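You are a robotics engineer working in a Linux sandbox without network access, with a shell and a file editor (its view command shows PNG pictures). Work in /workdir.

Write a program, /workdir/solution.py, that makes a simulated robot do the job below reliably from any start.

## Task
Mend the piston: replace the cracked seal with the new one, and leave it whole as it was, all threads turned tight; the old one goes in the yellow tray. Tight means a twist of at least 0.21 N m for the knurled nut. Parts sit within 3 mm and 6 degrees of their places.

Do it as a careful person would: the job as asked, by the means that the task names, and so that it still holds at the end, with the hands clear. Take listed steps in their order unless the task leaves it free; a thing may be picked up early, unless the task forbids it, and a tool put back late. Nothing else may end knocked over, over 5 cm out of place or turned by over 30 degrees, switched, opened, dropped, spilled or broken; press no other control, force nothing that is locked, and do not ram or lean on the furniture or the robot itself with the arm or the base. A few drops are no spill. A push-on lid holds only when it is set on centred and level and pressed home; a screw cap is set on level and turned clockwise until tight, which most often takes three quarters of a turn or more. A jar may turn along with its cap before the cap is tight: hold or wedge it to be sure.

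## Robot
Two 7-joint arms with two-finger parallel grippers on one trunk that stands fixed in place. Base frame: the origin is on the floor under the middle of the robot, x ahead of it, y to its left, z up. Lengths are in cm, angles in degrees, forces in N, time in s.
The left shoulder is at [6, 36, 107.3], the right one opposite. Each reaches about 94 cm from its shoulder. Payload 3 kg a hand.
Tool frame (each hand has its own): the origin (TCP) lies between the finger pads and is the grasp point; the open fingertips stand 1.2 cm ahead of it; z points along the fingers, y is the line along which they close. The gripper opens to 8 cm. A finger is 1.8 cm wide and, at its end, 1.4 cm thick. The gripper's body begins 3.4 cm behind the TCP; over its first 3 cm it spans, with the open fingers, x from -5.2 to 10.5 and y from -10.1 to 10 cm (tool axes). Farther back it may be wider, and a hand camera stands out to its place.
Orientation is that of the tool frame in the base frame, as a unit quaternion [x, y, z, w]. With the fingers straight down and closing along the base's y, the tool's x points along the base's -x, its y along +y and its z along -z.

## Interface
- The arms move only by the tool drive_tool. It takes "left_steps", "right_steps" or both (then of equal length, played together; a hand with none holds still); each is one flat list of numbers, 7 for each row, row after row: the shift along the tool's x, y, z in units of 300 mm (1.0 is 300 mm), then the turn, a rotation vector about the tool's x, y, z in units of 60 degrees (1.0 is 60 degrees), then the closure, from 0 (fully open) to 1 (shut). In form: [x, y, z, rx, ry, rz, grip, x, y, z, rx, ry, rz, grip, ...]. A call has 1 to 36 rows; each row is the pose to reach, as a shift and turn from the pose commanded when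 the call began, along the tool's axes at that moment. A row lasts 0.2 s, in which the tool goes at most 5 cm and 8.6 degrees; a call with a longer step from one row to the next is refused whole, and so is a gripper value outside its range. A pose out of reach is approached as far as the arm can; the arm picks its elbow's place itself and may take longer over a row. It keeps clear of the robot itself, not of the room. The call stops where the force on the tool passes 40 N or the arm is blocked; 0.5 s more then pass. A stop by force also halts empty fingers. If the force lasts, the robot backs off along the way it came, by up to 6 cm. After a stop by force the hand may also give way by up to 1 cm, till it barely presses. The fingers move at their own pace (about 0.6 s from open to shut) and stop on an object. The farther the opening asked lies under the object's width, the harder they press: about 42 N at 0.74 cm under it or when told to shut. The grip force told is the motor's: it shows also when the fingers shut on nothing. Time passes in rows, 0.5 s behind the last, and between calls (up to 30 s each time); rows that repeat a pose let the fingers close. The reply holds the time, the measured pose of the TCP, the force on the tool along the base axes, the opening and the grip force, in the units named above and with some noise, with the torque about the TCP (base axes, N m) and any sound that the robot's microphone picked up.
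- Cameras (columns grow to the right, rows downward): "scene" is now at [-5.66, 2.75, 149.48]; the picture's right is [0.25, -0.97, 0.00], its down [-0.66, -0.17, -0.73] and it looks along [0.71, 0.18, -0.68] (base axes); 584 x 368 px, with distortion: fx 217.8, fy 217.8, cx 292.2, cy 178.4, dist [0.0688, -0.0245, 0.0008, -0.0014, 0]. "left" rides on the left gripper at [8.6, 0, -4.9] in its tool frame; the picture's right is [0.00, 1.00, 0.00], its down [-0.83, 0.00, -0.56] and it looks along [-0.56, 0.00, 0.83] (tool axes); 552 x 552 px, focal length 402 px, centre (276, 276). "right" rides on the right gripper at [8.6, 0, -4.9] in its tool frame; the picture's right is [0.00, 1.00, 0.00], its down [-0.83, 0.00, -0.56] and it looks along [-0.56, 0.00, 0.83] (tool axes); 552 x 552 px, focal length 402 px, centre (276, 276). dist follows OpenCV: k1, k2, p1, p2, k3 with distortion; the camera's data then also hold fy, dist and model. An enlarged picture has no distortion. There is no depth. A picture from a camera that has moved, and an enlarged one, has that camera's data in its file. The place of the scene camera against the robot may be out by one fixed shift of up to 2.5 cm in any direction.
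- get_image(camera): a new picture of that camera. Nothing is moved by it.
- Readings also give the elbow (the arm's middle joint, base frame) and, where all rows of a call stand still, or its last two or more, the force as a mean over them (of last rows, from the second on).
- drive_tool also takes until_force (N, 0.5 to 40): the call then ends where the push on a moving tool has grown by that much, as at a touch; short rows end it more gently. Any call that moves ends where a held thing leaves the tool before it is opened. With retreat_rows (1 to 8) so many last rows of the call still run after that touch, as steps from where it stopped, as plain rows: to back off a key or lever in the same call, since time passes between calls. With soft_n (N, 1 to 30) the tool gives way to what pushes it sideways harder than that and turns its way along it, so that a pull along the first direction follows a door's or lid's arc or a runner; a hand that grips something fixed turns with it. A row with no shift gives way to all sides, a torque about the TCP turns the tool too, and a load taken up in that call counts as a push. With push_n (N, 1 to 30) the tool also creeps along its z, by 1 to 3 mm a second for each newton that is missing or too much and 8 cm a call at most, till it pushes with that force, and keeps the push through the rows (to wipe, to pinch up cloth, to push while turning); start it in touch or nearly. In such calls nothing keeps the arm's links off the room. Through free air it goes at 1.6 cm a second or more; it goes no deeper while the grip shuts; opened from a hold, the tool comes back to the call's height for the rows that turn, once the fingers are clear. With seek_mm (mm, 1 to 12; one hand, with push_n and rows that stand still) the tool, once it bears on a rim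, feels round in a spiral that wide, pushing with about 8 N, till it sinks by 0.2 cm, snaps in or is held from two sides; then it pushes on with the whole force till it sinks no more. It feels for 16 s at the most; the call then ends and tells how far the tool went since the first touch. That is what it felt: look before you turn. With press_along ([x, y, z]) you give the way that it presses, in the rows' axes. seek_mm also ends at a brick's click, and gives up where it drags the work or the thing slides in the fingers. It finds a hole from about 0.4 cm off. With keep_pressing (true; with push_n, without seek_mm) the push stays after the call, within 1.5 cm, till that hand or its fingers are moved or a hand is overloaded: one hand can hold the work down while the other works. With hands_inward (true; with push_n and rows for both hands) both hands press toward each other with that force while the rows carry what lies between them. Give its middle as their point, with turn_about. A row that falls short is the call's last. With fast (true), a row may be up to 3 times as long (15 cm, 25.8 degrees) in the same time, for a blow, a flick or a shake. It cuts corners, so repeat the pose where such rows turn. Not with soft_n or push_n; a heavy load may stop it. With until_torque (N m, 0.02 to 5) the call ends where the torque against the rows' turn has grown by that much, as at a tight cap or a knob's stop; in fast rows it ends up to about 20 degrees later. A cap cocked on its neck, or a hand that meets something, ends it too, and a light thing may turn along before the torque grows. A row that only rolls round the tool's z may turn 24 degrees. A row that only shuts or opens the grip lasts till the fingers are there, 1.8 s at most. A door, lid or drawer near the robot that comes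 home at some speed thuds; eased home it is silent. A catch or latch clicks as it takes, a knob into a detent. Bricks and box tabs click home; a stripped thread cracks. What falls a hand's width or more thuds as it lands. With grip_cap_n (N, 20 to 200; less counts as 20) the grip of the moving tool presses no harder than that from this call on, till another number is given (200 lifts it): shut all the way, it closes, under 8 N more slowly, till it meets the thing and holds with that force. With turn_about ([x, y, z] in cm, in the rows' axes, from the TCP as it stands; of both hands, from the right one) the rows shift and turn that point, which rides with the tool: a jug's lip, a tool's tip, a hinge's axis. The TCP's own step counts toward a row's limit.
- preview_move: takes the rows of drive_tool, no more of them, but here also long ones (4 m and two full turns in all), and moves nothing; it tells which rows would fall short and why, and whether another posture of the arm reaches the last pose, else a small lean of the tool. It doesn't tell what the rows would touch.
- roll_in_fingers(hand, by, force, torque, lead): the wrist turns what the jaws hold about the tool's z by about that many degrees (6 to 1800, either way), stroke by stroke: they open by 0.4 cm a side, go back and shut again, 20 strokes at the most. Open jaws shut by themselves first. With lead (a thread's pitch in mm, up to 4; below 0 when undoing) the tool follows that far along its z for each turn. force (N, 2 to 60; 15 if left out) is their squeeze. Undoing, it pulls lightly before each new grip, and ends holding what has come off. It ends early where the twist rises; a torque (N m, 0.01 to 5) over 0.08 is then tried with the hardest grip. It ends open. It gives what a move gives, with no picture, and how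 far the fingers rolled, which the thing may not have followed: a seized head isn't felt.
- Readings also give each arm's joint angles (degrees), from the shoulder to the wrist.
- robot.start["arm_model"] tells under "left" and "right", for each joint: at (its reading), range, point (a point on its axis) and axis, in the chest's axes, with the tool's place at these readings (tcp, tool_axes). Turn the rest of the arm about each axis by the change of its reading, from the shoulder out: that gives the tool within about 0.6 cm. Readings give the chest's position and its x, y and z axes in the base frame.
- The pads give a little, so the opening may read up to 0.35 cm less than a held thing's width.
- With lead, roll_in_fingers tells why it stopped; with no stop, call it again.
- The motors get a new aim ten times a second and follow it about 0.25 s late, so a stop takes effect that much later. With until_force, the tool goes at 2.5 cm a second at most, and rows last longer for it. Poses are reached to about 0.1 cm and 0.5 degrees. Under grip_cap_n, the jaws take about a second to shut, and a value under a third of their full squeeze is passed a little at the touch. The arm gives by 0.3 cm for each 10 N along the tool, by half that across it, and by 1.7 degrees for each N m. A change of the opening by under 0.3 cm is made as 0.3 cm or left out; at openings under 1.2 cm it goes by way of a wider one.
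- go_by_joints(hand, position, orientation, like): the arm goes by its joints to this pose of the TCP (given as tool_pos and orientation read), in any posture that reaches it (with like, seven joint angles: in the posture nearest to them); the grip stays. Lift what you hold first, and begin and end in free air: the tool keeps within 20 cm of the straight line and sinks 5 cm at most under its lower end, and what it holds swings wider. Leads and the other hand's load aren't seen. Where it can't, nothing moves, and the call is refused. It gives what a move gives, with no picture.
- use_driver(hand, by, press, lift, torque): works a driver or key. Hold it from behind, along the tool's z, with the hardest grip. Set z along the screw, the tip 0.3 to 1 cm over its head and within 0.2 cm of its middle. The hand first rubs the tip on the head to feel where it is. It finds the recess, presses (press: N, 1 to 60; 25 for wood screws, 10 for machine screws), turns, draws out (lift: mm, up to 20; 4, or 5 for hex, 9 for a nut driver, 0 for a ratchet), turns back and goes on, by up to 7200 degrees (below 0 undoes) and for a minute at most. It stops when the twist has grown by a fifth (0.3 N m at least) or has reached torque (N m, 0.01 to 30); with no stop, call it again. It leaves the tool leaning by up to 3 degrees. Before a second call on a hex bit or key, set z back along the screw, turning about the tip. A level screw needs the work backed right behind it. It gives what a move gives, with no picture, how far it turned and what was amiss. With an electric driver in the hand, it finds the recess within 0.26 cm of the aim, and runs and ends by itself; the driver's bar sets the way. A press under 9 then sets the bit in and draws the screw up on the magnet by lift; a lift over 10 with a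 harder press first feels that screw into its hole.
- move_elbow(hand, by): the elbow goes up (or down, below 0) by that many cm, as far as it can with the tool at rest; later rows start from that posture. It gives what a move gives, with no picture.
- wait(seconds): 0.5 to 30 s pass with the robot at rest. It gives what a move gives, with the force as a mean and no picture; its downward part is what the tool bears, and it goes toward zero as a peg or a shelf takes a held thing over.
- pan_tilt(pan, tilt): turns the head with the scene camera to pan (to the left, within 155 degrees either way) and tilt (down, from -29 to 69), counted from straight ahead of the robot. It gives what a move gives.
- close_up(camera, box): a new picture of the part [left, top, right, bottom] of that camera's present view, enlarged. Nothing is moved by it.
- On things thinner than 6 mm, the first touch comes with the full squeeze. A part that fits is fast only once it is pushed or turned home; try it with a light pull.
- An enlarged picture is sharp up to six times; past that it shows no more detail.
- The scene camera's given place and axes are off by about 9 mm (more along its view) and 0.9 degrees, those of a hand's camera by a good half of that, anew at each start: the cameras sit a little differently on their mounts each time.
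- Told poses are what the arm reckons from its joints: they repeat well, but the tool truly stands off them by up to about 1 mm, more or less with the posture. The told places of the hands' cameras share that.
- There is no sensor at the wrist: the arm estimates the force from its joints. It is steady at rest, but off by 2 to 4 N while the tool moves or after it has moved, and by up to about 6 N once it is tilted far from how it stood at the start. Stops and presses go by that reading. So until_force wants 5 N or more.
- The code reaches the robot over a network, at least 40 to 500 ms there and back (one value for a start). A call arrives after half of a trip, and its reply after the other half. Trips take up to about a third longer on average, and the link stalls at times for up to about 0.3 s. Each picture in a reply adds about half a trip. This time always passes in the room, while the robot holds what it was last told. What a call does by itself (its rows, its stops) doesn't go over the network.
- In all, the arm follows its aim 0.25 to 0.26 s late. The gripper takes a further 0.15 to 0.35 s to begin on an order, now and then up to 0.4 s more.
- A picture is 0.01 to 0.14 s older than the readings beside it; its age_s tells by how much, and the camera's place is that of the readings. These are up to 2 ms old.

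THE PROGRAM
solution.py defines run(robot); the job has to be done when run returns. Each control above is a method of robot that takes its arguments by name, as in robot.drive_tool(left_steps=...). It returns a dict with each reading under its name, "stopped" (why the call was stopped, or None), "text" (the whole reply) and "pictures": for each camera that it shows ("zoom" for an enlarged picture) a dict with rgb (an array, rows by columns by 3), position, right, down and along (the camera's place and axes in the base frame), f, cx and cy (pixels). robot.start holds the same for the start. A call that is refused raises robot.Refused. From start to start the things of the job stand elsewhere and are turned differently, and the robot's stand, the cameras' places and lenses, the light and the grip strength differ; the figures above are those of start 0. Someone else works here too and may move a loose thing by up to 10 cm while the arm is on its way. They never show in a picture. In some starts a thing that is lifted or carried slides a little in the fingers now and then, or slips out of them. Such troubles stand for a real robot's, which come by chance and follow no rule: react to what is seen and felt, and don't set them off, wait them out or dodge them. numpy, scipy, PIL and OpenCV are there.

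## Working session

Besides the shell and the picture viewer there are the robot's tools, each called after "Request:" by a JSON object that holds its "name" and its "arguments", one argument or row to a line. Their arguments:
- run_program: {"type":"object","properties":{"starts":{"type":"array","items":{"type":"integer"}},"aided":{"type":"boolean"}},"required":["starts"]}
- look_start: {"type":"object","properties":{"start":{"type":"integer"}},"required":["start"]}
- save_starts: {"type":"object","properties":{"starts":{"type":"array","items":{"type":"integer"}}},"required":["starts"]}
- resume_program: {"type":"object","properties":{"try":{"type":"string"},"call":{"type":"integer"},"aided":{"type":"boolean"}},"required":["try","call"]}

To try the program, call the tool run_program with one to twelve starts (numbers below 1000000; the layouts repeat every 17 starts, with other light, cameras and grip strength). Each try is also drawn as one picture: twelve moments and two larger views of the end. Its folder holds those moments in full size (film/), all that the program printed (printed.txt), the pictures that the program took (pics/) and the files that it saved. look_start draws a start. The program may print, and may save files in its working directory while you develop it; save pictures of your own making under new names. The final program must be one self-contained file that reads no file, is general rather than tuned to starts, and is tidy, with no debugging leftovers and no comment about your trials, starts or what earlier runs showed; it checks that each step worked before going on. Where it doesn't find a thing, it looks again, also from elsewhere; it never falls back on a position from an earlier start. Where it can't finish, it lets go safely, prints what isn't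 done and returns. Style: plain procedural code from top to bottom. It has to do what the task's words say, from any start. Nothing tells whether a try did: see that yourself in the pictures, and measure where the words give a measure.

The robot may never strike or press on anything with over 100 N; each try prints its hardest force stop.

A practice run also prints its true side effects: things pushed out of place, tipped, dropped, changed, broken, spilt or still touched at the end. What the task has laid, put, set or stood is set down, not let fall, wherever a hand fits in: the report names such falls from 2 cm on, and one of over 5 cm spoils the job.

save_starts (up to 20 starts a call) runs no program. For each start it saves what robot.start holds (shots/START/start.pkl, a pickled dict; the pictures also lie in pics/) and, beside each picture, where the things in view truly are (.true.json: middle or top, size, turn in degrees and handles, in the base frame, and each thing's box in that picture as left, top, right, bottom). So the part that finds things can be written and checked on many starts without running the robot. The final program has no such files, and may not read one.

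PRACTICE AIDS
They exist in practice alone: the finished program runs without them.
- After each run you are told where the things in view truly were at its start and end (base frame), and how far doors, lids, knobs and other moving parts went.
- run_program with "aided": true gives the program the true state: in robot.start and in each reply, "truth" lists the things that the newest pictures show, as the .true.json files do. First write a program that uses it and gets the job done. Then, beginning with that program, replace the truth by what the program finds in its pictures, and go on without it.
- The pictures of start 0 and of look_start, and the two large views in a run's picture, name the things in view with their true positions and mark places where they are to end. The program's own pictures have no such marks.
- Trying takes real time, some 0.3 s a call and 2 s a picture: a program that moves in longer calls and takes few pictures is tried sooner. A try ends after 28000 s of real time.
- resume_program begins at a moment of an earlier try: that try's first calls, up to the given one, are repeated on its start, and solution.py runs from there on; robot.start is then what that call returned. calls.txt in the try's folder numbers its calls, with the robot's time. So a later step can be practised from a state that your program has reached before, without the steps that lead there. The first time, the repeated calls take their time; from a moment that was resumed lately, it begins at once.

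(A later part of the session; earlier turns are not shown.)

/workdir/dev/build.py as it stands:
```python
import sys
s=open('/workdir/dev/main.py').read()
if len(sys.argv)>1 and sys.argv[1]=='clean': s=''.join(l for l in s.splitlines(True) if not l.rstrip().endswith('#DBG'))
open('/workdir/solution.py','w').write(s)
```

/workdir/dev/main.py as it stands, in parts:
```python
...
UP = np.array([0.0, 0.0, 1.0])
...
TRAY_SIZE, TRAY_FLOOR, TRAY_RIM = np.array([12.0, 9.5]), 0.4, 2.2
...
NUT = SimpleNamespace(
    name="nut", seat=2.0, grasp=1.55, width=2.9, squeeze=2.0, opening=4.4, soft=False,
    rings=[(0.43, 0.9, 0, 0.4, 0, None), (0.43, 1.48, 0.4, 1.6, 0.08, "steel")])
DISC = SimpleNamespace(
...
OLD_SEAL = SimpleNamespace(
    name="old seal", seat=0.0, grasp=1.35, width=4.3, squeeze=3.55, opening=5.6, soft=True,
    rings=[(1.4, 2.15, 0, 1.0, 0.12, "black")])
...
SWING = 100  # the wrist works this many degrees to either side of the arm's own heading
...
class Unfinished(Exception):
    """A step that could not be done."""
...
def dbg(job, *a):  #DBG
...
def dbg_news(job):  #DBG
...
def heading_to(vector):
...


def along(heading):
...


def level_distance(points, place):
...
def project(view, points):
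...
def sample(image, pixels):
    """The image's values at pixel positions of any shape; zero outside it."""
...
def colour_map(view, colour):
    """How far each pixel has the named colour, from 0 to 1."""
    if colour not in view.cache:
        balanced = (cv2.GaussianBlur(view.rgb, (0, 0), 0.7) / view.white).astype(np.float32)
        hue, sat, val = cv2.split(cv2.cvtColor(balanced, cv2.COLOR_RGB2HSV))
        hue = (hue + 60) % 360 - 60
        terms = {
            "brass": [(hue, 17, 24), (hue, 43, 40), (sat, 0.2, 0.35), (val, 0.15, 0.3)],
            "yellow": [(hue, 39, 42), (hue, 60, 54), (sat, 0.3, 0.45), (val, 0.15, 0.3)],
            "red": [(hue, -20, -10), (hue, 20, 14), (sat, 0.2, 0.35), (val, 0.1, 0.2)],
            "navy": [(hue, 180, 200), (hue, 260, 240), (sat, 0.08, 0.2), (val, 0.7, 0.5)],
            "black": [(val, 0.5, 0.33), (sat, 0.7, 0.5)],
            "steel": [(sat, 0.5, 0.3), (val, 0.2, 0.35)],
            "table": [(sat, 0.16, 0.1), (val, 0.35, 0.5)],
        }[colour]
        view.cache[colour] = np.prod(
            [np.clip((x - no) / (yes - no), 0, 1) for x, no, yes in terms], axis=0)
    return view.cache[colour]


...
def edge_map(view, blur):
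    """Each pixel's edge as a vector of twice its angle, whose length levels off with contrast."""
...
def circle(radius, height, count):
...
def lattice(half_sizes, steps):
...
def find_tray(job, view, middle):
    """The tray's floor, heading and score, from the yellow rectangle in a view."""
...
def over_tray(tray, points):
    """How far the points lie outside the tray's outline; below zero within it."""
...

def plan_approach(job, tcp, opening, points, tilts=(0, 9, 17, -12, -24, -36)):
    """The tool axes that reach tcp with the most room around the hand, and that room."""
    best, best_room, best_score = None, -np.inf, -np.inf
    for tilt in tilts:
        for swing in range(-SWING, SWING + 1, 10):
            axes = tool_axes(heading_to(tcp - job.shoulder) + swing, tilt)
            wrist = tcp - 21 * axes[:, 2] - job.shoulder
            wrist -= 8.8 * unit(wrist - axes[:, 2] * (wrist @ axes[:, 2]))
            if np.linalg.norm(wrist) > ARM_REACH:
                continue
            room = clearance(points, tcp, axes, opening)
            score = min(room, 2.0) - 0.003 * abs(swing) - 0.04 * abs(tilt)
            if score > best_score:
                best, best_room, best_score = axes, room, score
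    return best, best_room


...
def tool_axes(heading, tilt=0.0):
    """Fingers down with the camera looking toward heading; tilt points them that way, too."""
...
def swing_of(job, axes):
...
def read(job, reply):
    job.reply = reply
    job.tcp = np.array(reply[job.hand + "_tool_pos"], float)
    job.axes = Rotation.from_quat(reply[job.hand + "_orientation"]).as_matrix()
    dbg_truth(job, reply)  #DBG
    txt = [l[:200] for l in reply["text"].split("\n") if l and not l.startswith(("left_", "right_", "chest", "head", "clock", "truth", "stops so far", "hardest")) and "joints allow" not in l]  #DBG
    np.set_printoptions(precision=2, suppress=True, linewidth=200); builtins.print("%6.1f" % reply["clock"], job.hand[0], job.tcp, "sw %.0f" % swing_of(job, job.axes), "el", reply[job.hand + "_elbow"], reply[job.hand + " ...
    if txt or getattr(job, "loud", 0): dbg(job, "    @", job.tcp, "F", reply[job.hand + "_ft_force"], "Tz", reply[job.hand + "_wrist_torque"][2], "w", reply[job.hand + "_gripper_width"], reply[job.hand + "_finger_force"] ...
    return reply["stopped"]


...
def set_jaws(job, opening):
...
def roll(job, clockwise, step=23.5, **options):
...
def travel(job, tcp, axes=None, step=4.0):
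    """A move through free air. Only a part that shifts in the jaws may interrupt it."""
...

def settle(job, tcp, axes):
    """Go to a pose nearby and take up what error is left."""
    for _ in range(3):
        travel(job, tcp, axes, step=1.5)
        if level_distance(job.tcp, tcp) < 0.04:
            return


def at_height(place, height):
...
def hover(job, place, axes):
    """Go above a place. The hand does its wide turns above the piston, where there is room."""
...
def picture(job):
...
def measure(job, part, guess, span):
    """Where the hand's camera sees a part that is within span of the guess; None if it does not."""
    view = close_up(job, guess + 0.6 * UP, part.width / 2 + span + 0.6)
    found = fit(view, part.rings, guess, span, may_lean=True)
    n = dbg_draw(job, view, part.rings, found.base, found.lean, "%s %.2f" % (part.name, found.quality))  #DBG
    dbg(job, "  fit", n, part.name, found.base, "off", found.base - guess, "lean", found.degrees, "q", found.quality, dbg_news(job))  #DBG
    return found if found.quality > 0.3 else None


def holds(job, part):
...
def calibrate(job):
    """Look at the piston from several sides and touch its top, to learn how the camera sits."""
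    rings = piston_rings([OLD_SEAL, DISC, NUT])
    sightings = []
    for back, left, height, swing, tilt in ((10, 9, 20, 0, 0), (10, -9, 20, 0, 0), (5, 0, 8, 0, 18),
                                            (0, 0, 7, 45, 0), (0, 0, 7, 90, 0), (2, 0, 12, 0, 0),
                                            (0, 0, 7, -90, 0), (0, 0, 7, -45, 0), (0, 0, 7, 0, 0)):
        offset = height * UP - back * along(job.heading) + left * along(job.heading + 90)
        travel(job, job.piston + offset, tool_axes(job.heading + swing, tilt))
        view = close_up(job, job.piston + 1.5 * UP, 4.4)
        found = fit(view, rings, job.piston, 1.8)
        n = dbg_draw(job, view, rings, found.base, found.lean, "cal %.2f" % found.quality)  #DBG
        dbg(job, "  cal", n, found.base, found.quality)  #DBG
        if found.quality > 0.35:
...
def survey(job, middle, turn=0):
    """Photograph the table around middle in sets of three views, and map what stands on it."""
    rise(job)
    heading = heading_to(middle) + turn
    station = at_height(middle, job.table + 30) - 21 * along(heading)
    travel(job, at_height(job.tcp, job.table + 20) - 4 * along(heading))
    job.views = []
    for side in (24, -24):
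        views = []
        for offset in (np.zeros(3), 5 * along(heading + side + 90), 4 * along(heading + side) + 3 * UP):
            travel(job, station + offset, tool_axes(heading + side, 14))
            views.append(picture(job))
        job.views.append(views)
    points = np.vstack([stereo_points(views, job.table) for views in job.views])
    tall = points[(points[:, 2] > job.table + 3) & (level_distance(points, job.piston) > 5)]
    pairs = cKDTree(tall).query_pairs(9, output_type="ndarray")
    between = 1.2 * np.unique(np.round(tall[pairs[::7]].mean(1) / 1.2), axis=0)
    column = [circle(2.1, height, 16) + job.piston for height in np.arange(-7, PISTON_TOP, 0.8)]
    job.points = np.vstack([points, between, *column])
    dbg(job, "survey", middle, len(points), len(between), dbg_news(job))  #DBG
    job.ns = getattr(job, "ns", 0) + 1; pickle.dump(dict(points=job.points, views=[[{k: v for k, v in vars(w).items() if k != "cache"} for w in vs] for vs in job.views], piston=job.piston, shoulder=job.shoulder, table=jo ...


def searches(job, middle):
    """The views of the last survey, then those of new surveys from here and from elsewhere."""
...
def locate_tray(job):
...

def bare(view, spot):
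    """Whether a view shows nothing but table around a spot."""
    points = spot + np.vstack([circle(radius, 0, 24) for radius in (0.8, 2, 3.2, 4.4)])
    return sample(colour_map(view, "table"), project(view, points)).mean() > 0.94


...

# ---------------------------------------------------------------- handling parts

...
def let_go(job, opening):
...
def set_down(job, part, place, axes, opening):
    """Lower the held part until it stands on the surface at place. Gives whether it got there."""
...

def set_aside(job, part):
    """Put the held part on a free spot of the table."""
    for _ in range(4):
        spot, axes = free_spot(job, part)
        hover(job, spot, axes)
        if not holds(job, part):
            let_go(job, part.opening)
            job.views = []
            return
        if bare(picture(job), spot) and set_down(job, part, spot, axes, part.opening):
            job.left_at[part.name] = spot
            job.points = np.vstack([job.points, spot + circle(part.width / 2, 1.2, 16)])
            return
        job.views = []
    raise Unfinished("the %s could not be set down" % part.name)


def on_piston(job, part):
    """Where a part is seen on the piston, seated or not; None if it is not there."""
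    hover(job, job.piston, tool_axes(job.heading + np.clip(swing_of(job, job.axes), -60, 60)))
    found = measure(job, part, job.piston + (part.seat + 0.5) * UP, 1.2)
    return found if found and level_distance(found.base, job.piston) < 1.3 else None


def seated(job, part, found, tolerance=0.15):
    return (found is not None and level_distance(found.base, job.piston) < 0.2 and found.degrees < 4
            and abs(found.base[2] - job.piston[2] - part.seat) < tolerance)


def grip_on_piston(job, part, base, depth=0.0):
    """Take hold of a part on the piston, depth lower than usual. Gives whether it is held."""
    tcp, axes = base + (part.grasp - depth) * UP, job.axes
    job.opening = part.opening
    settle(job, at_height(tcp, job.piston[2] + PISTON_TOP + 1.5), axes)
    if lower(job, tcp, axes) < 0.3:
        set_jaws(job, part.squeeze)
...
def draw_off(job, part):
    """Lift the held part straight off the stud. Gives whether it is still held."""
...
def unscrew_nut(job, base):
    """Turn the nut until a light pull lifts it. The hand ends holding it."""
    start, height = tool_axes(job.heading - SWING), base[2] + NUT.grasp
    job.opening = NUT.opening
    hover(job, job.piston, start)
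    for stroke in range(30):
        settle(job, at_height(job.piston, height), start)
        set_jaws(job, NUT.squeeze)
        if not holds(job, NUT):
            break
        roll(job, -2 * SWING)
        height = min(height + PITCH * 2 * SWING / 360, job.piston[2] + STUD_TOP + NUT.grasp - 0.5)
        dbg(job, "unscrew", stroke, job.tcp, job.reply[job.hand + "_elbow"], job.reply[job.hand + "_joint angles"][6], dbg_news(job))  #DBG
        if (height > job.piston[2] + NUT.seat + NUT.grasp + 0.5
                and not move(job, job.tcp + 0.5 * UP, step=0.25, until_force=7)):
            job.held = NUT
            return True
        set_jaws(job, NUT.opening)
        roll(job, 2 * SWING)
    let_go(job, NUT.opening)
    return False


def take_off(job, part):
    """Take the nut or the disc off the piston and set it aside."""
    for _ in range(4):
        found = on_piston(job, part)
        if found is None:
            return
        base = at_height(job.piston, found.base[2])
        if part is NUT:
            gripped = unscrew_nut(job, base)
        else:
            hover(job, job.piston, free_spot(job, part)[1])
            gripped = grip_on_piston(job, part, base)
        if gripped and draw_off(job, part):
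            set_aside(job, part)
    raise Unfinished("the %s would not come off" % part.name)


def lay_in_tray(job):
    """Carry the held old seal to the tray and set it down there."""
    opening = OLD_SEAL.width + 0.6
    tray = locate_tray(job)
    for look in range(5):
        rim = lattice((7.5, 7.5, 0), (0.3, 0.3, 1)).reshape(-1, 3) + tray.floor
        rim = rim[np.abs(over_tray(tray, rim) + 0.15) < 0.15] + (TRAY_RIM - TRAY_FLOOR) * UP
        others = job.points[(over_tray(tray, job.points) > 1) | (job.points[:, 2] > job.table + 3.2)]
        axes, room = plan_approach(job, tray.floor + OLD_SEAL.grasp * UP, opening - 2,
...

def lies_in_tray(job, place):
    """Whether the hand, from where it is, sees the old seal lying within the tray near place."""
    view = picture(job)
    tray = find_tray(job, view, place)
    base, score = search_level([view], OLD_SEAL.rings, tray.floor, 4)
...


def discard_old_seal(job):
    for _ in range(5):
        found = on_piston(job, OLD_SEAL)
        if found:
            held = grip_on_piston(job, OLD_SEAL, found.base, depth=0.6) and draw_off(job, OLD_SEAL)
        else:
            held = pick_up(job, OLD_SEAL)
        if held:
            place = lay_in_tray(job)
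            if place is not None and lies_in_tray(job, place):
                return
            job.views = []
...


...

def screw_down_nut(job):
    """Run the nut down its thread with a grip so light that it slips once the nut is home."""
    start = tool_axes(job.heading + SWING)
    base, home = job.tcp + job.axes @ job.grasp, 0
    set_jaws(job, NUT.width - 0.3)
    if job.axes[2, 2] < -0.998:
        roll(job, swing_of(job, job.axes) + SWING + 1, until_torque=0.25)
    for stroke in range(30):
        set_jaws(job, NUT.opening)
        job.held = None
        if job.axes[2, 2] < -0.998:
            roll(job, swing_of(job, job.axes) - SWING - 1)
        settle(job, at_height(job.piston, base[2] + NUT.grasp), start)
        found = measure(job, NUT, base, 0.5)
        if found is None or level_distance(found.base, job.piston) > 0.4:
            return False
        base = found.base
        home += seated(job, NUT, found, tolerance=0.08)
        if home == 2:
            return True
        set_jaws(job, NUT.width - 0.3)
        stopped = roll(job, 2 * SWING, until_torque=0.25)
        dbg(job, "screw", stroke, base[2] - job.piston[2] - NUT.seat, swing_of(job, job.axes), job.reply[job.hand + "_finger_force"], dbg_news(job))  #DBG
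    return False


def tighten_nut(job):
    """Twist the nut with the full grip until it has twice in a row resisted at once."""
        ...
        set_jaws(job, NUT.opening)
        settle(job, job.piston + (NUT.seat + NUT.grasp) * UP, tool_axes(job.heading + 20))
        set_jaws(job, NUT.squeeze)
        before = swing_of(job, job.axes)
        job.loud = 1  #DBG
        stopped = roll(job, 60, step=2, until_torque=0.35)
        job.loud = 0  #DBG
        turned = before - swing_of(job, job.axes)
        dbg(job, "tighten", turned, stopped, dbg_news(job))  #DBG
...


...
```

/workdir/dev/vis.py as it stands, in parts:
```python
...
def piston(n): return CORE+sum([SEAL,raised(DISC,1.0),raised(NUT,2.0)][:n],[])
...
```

View /tmp/m.png

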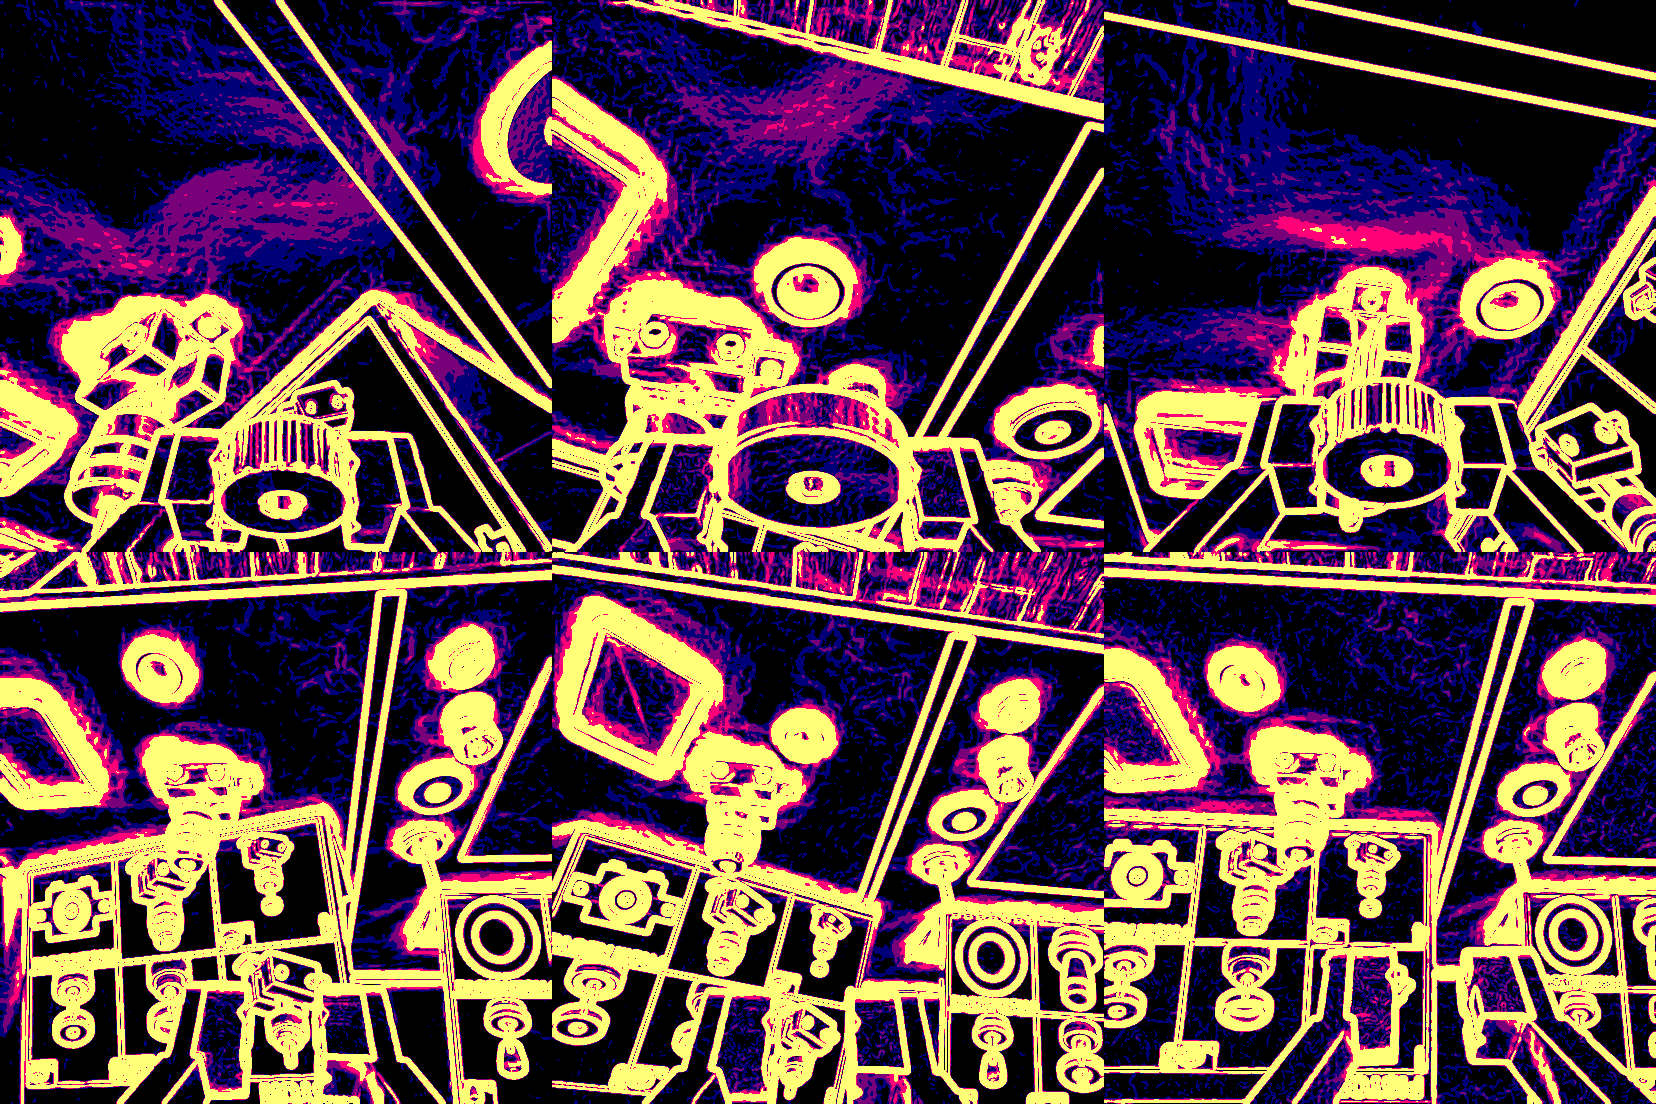

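```bash
cd /workdir && python - <<'E'
s=open('dev/main.py').read()
def rep(a,b,n=1):
    global s
    assert s.count(a)==n,(a,s.count(a))
    s=s.replace(a,b)
rep('''"table": [(sat, 0.16, 0.1), (val, 0.35, 0.5)],''','''"table": [(sat, 0.45, 0.35), (val, 0.15, 0.25)],''')
rep("(0.43, 1.48, 0.4, 1.6, 0.08, \"steel\")","(0.43, 1.46, 0.4, 1.6, 0.08, \"steel\")")
rep('''def settle(job, tcp, axes):
    """Go to a pose nearby and take up what error is left."""
    for _ in range(3):
        travel(job, tcp, axes, step=1.5)
        if level_distance(job.tcp, tcp) < 0.04:
            return
''','''def settle(job, tcp, axes, tolerance=0.06):
    """Go to a pose nearby and take up what error is left."""
    for _ in range(3):
        travel(job, tcp, axes, step=1.5)
        if level_distance(job.tcp, tcp) < tolerance:
            return


def square_arm(job):
    """Go above the piston and bring the elbow, which drifts sideways, back over the arm's line."""
    tcp, axes = job.piston + 14 * UP, tool_axes(job.heading)
    travel(job, tcp, axes)
    _, lift, swivel, bend, _, pitch, _ = job.reply[job.hand + "_joint angles"]
    if abs(swivel) > 8:
        turn = job.heading * job.robot.start["arm_model"][job.hand]["axis"][0][2]
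        read(job, job.robot.go_by_joints(
            hand=job.hand, position=tcp.tolist(), like=[float(turn), lift, 0, bend, 0, pitch, 0],
            orientation=Rotation.from_matrix(axes).as_quat().tolist()))
        dbg(job, "squared", swivel, job.reply[job.hand + "_joint angles"], job.tcp - tcp)  #DBG
''')
rep('''    sightings = []
    for back''','''    sightings = []
    square_arm(job)
    for back''')
rep('''        job.views.append(views)
    points = np.vstack([stereo''','''        job.views.append(views)
    square_arm(job)
    points = np.vstack([stereo''')
rep('''def plan_approach(job, tcp, opening, points, tilts=(0, 9, 17, -12, -24, -36)):
    """The tool axes that reach tcp with the most room around the hand, and that room."""''','''def plan_approach(job, tcp, opening, points, tilts=(0, 9, 17, -12, -24, -36)):
    """The tool axes that reach tcp with the most room around the hand, and that room."""
    present = swing_of(job, job.axes) if job.held else 0''')
rep("0.003 * abs(swing) - 0.04","0.003 * abs(swing - present) - 0.04")
a=s.index("def bare(view, spot)"); b=s.index("# ---------------------------------------------------------------- handling parts")
s=s[:a]+'''def bare_radius(view, spot):
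    """How far around a spot a view shows nothing but table. Soft shadows do not count."""
    if "bare" not in view.cache:
        edges = np.linalg.norm(edge_map(view, 1.5), axis=2)
        view.cache["bare"] = colour_map(view, "table") * (edges < 0.6)
    radii = np.arange(0.2, 6.5, 0.15)
    rings = spot + radii[:, None, None] * circle(1, 0, 80)
    bare = (sample(view.cache["bare"], project(view, rings)) > 0.5).mean(1) > 0.96
    return radii[np.argmin(np.r_[bare[:-1], False])]


def free_spot(job, part):
    """A bare spot near the piston where the hand has room, and the tool axes to use there."""
    for sets in searches(job, job.piston):
        spots = [at_height(job.piston, job.table) - radius * along(heading_to(job.piston) + turn)
                 for radius in (10.5, 12.5, 14.5, 17) for turn in range(-100, 101, 10)]
        radii = [min(max(bare_radius(view, spot) for views in sets for view in views),
                     np.partition(level_distance(job.points, spot), 2)[2]) for spot in spots]
        for index in np.argsort(0.2 * level_distance(np.array(spots), job.piston) - radii)[:20]:
            if radii[index] > part.width / 2 + 2.2:
                tcp = spots[index] + part.grasp * UP
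                axes, room = plan_approach(job, tcp, part.opening, job.points, tilts=[0])
                dbg(job, "spot", spots[index], radii[index], room, None if axes is None else swing_of(job, axes))  #DBG
                if room > 1.0:
                    return spots[index], axes
    raise Unfinished("there is no free spot for the %s" % part.name)


'''+s[b:]
a=s.index("def set_aside(job, part)"); b=s.index("def seated(job")
s=s[:a]+'''def set_aside(job, part):
    """Put the held part on a free spot of the table. Gives whether it is then seen there."""
    for _ in range(5):
        spot, axes = free_spot(job, part)
        hover(job, spot, axes)
        if not holds(job, part):
            let_go(job, part.opening)
            job.views = []
            return False
        job.points = np.vstack([job.points, spot + circle(part.width / 2, 1.2, 16)])
        free = bare_radius(picture(job), spot) > part.width / 2 + 1.5
        dbg(job, "free", free)  #DBG
        if free and set_down(job, part, spot, axes, part.opening):
            found = measure(job, part, spot, 1.5)
            if found:
                job.left_at[part.name] = at_height(found.base, job.table)
            else:
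                job.views = []
            return found is not None
    raise Unfinished("the %s could not be set down" % part.name)


def on_piston(job, part):
    """Where a part is seen on the piston, seated or not; None if two views do not show it."""
    swing = np.clip(swing_of(job, job.axes), -60, 60)
    for turn in (0, -np.copysign(50, swing)):
        hover(job, job.piston, tool_axes(job.heading + swing + turn))
        found = measure(job, part, job.piston + (part.seat + 0.5) * UP, 1.2)
        if (found and level_distance(found.base, job.piston) < 1.3
                and found.base[2] > job.piston[2] + part.seat - 0.3):
            return found
    return None


'''+s[b:]
rep("found.quality > 0.3 else None","found.quality > 0.33 else None")
rep('''        settle(job, at_height(job.piston, height), start)
        set_jaws(job, NUT.squeeze)''','''        settle(job, at_height(job.piston, height), start, tolerance=0.12)
        set_jaws(job, NUT.squeeze)''')
rep('''        if gripped and draw_off(job, part):
            set_aside(job, part)
    raise''','''        if gripped and draw_off(job, part) and set_aside(job, part):
            return
    raise''')
a=s.index("def lay_in_tray(job)"); b=s.index("def lies_in_tray(")
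s=s[:a]+'''def tray_approach(job, tray):
    """The tool axes with which to set the old seal down in the tray."""
    rim = lattice((7.5, 7.5, 0), (0.3, 0.3, 1)).reshape(-1, 3) + tray.floor
    rim = rim[np.abs(over_tray(tray, rim) + 0.15) < 0.15] + (TRAY_RIM - TRAY_FLOOR) * UP
    others = job.points[(over_tray(tray, job.points) > 1) | (job.points[:, 2] > job.table + 3.2)]
    axes, room = plan_approach(job, tray.floor + OLD_SEAL.grasp * UP, OLD_SEAL.width - 1.4,
                               np.vstack([others, rim]))
    dbg(job, "tray plan", tray.floor, tray.heading, "room", room, None if axes is None else (round(swing_of(job, axes)), round(np.degrees(np.arccos(min(1, -axes[2, 2]))))))  #DBG
    if axes is None:
        raise Unfinished("the tray is out of reach")
    return axes


def lay_in_tray(job, tray):
    """Carry the held old seal to the tray and set it down there. Gives the place, or None."""
    for look in range(6):
        axes = tray_approach(job, tray)
        hover(job, tray.floor, axes)
        if not holds(job, OLD_SEAL):
            break
        seen = find_tray(job, picture(job), tray.floor)
        dbg(job, "tray seen", seen.floor, seen.heading, seen.score, dbg_news(job))  #DBG
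        shift = level_distance(seen.floor, tray.floor)
        turn = abs((seen.heading - tray.heading + 90) % 180 - 90)
        if seen.score < 0.3 or (seen.score < 0.6 and look > 1):
            job.views = []
            tray = locate_tray(job)
        elif seen.score < 0.6 or shift > 2.5 or (look < 3 and (shift > 1 or turn > 20)):
            tray = seen
        elif set_down(job, OLD_SEAL, seen.floor, axes, OLD_SEAL.width + 0.6):
            return seen.floor
    if holds(job, OLD_SEAL):
        raise Unfinished("the old seal could not be set down in the tray")
    let_go(job, OLD_SEAL.opening)
    return None


'''+s[b:]
rep('''    for _ in range(5):
        found = on_piston(job, OLD_SEAL)
        if found:
            held''','''    for _ in range(5):
        tray = locate_tray(job)
        found = on_piston(job, OLD_SEAL)
        if found:
            hover(job, job.piston, tool_axes(heading_to(-tray_approach(job, tray)[:, 0])))
            held''')
rep("place = lay_in_tray(job)","place = lay_in_tray(job, tray)")
a=s.index("def screw_down_nut(job)"); b=s.index("def tighten_nut(")
s=s[:a]+'''def screw_down_nut(job):
    """Run the nut down its thread with a grip so light that it slips once the nut is home."""
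    start = tool_axes(job.heading + SWING)
    base, heights = job.tcp + job.axes @ job.grasp, [np.inf, np.inf]
    set_jaws(job, NUT.width - 0.3)
    if job.axes[2, 2] < -0.998:
        roll(job, swing_of(job, job.axes) + SWING + 1, until_torque=0.25)
    for stroke in range(30):
        set_jaws(job, NUT.opening)
        job.held = None
        if job.axes[2, 2] < -0.998:
            roll(job, swing_of(job, job.axes) - SWING - 1)
        settle(job, at_height(job.piston, base[2] + NUT.grasp), start, tolerance=0.12)
        found = measure(job, NUT, base, 0.5)
        if found is None or level_distance(found.base, job.piston) > 0.4:
            return False
        base = found.base
        heights.append(base[2])
        if seated(job, NUT, found, tolerance=0.25) and heights[-3] - heights[-1] < 0.07:
            return True
        set_jaws(job, NUT.width - 0.3)
        stopped = roll(job, 2 * SWING, until_torque=0.25)
        dbg(job, "screw", stroke, base[2] - job.piston[2] - NUT.seat, swing_of(job, job.axes), job.reply[job.hand + "_finger_force"], dbg_news(job))  #DBG
    return False


'''+s[b:]
rep("tool_axes(job.heading + 20))\n","tool_axes(job.heading + 20), 0.1)\n")
rep('''        job.loud = 1  #DBG
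''','');rep('''        job.loud = 0  #DBG
''','')
rep('''txt = [l[:200] for l''','''txt = [l.split("; the comm")[0][:200] for l''')
open('dev/main.py','w').write(s)
E
python dev/build.py && python -c "import ast;ast.parse(open('/workdir/solution.py').read())"
```

```text
(no output)
```

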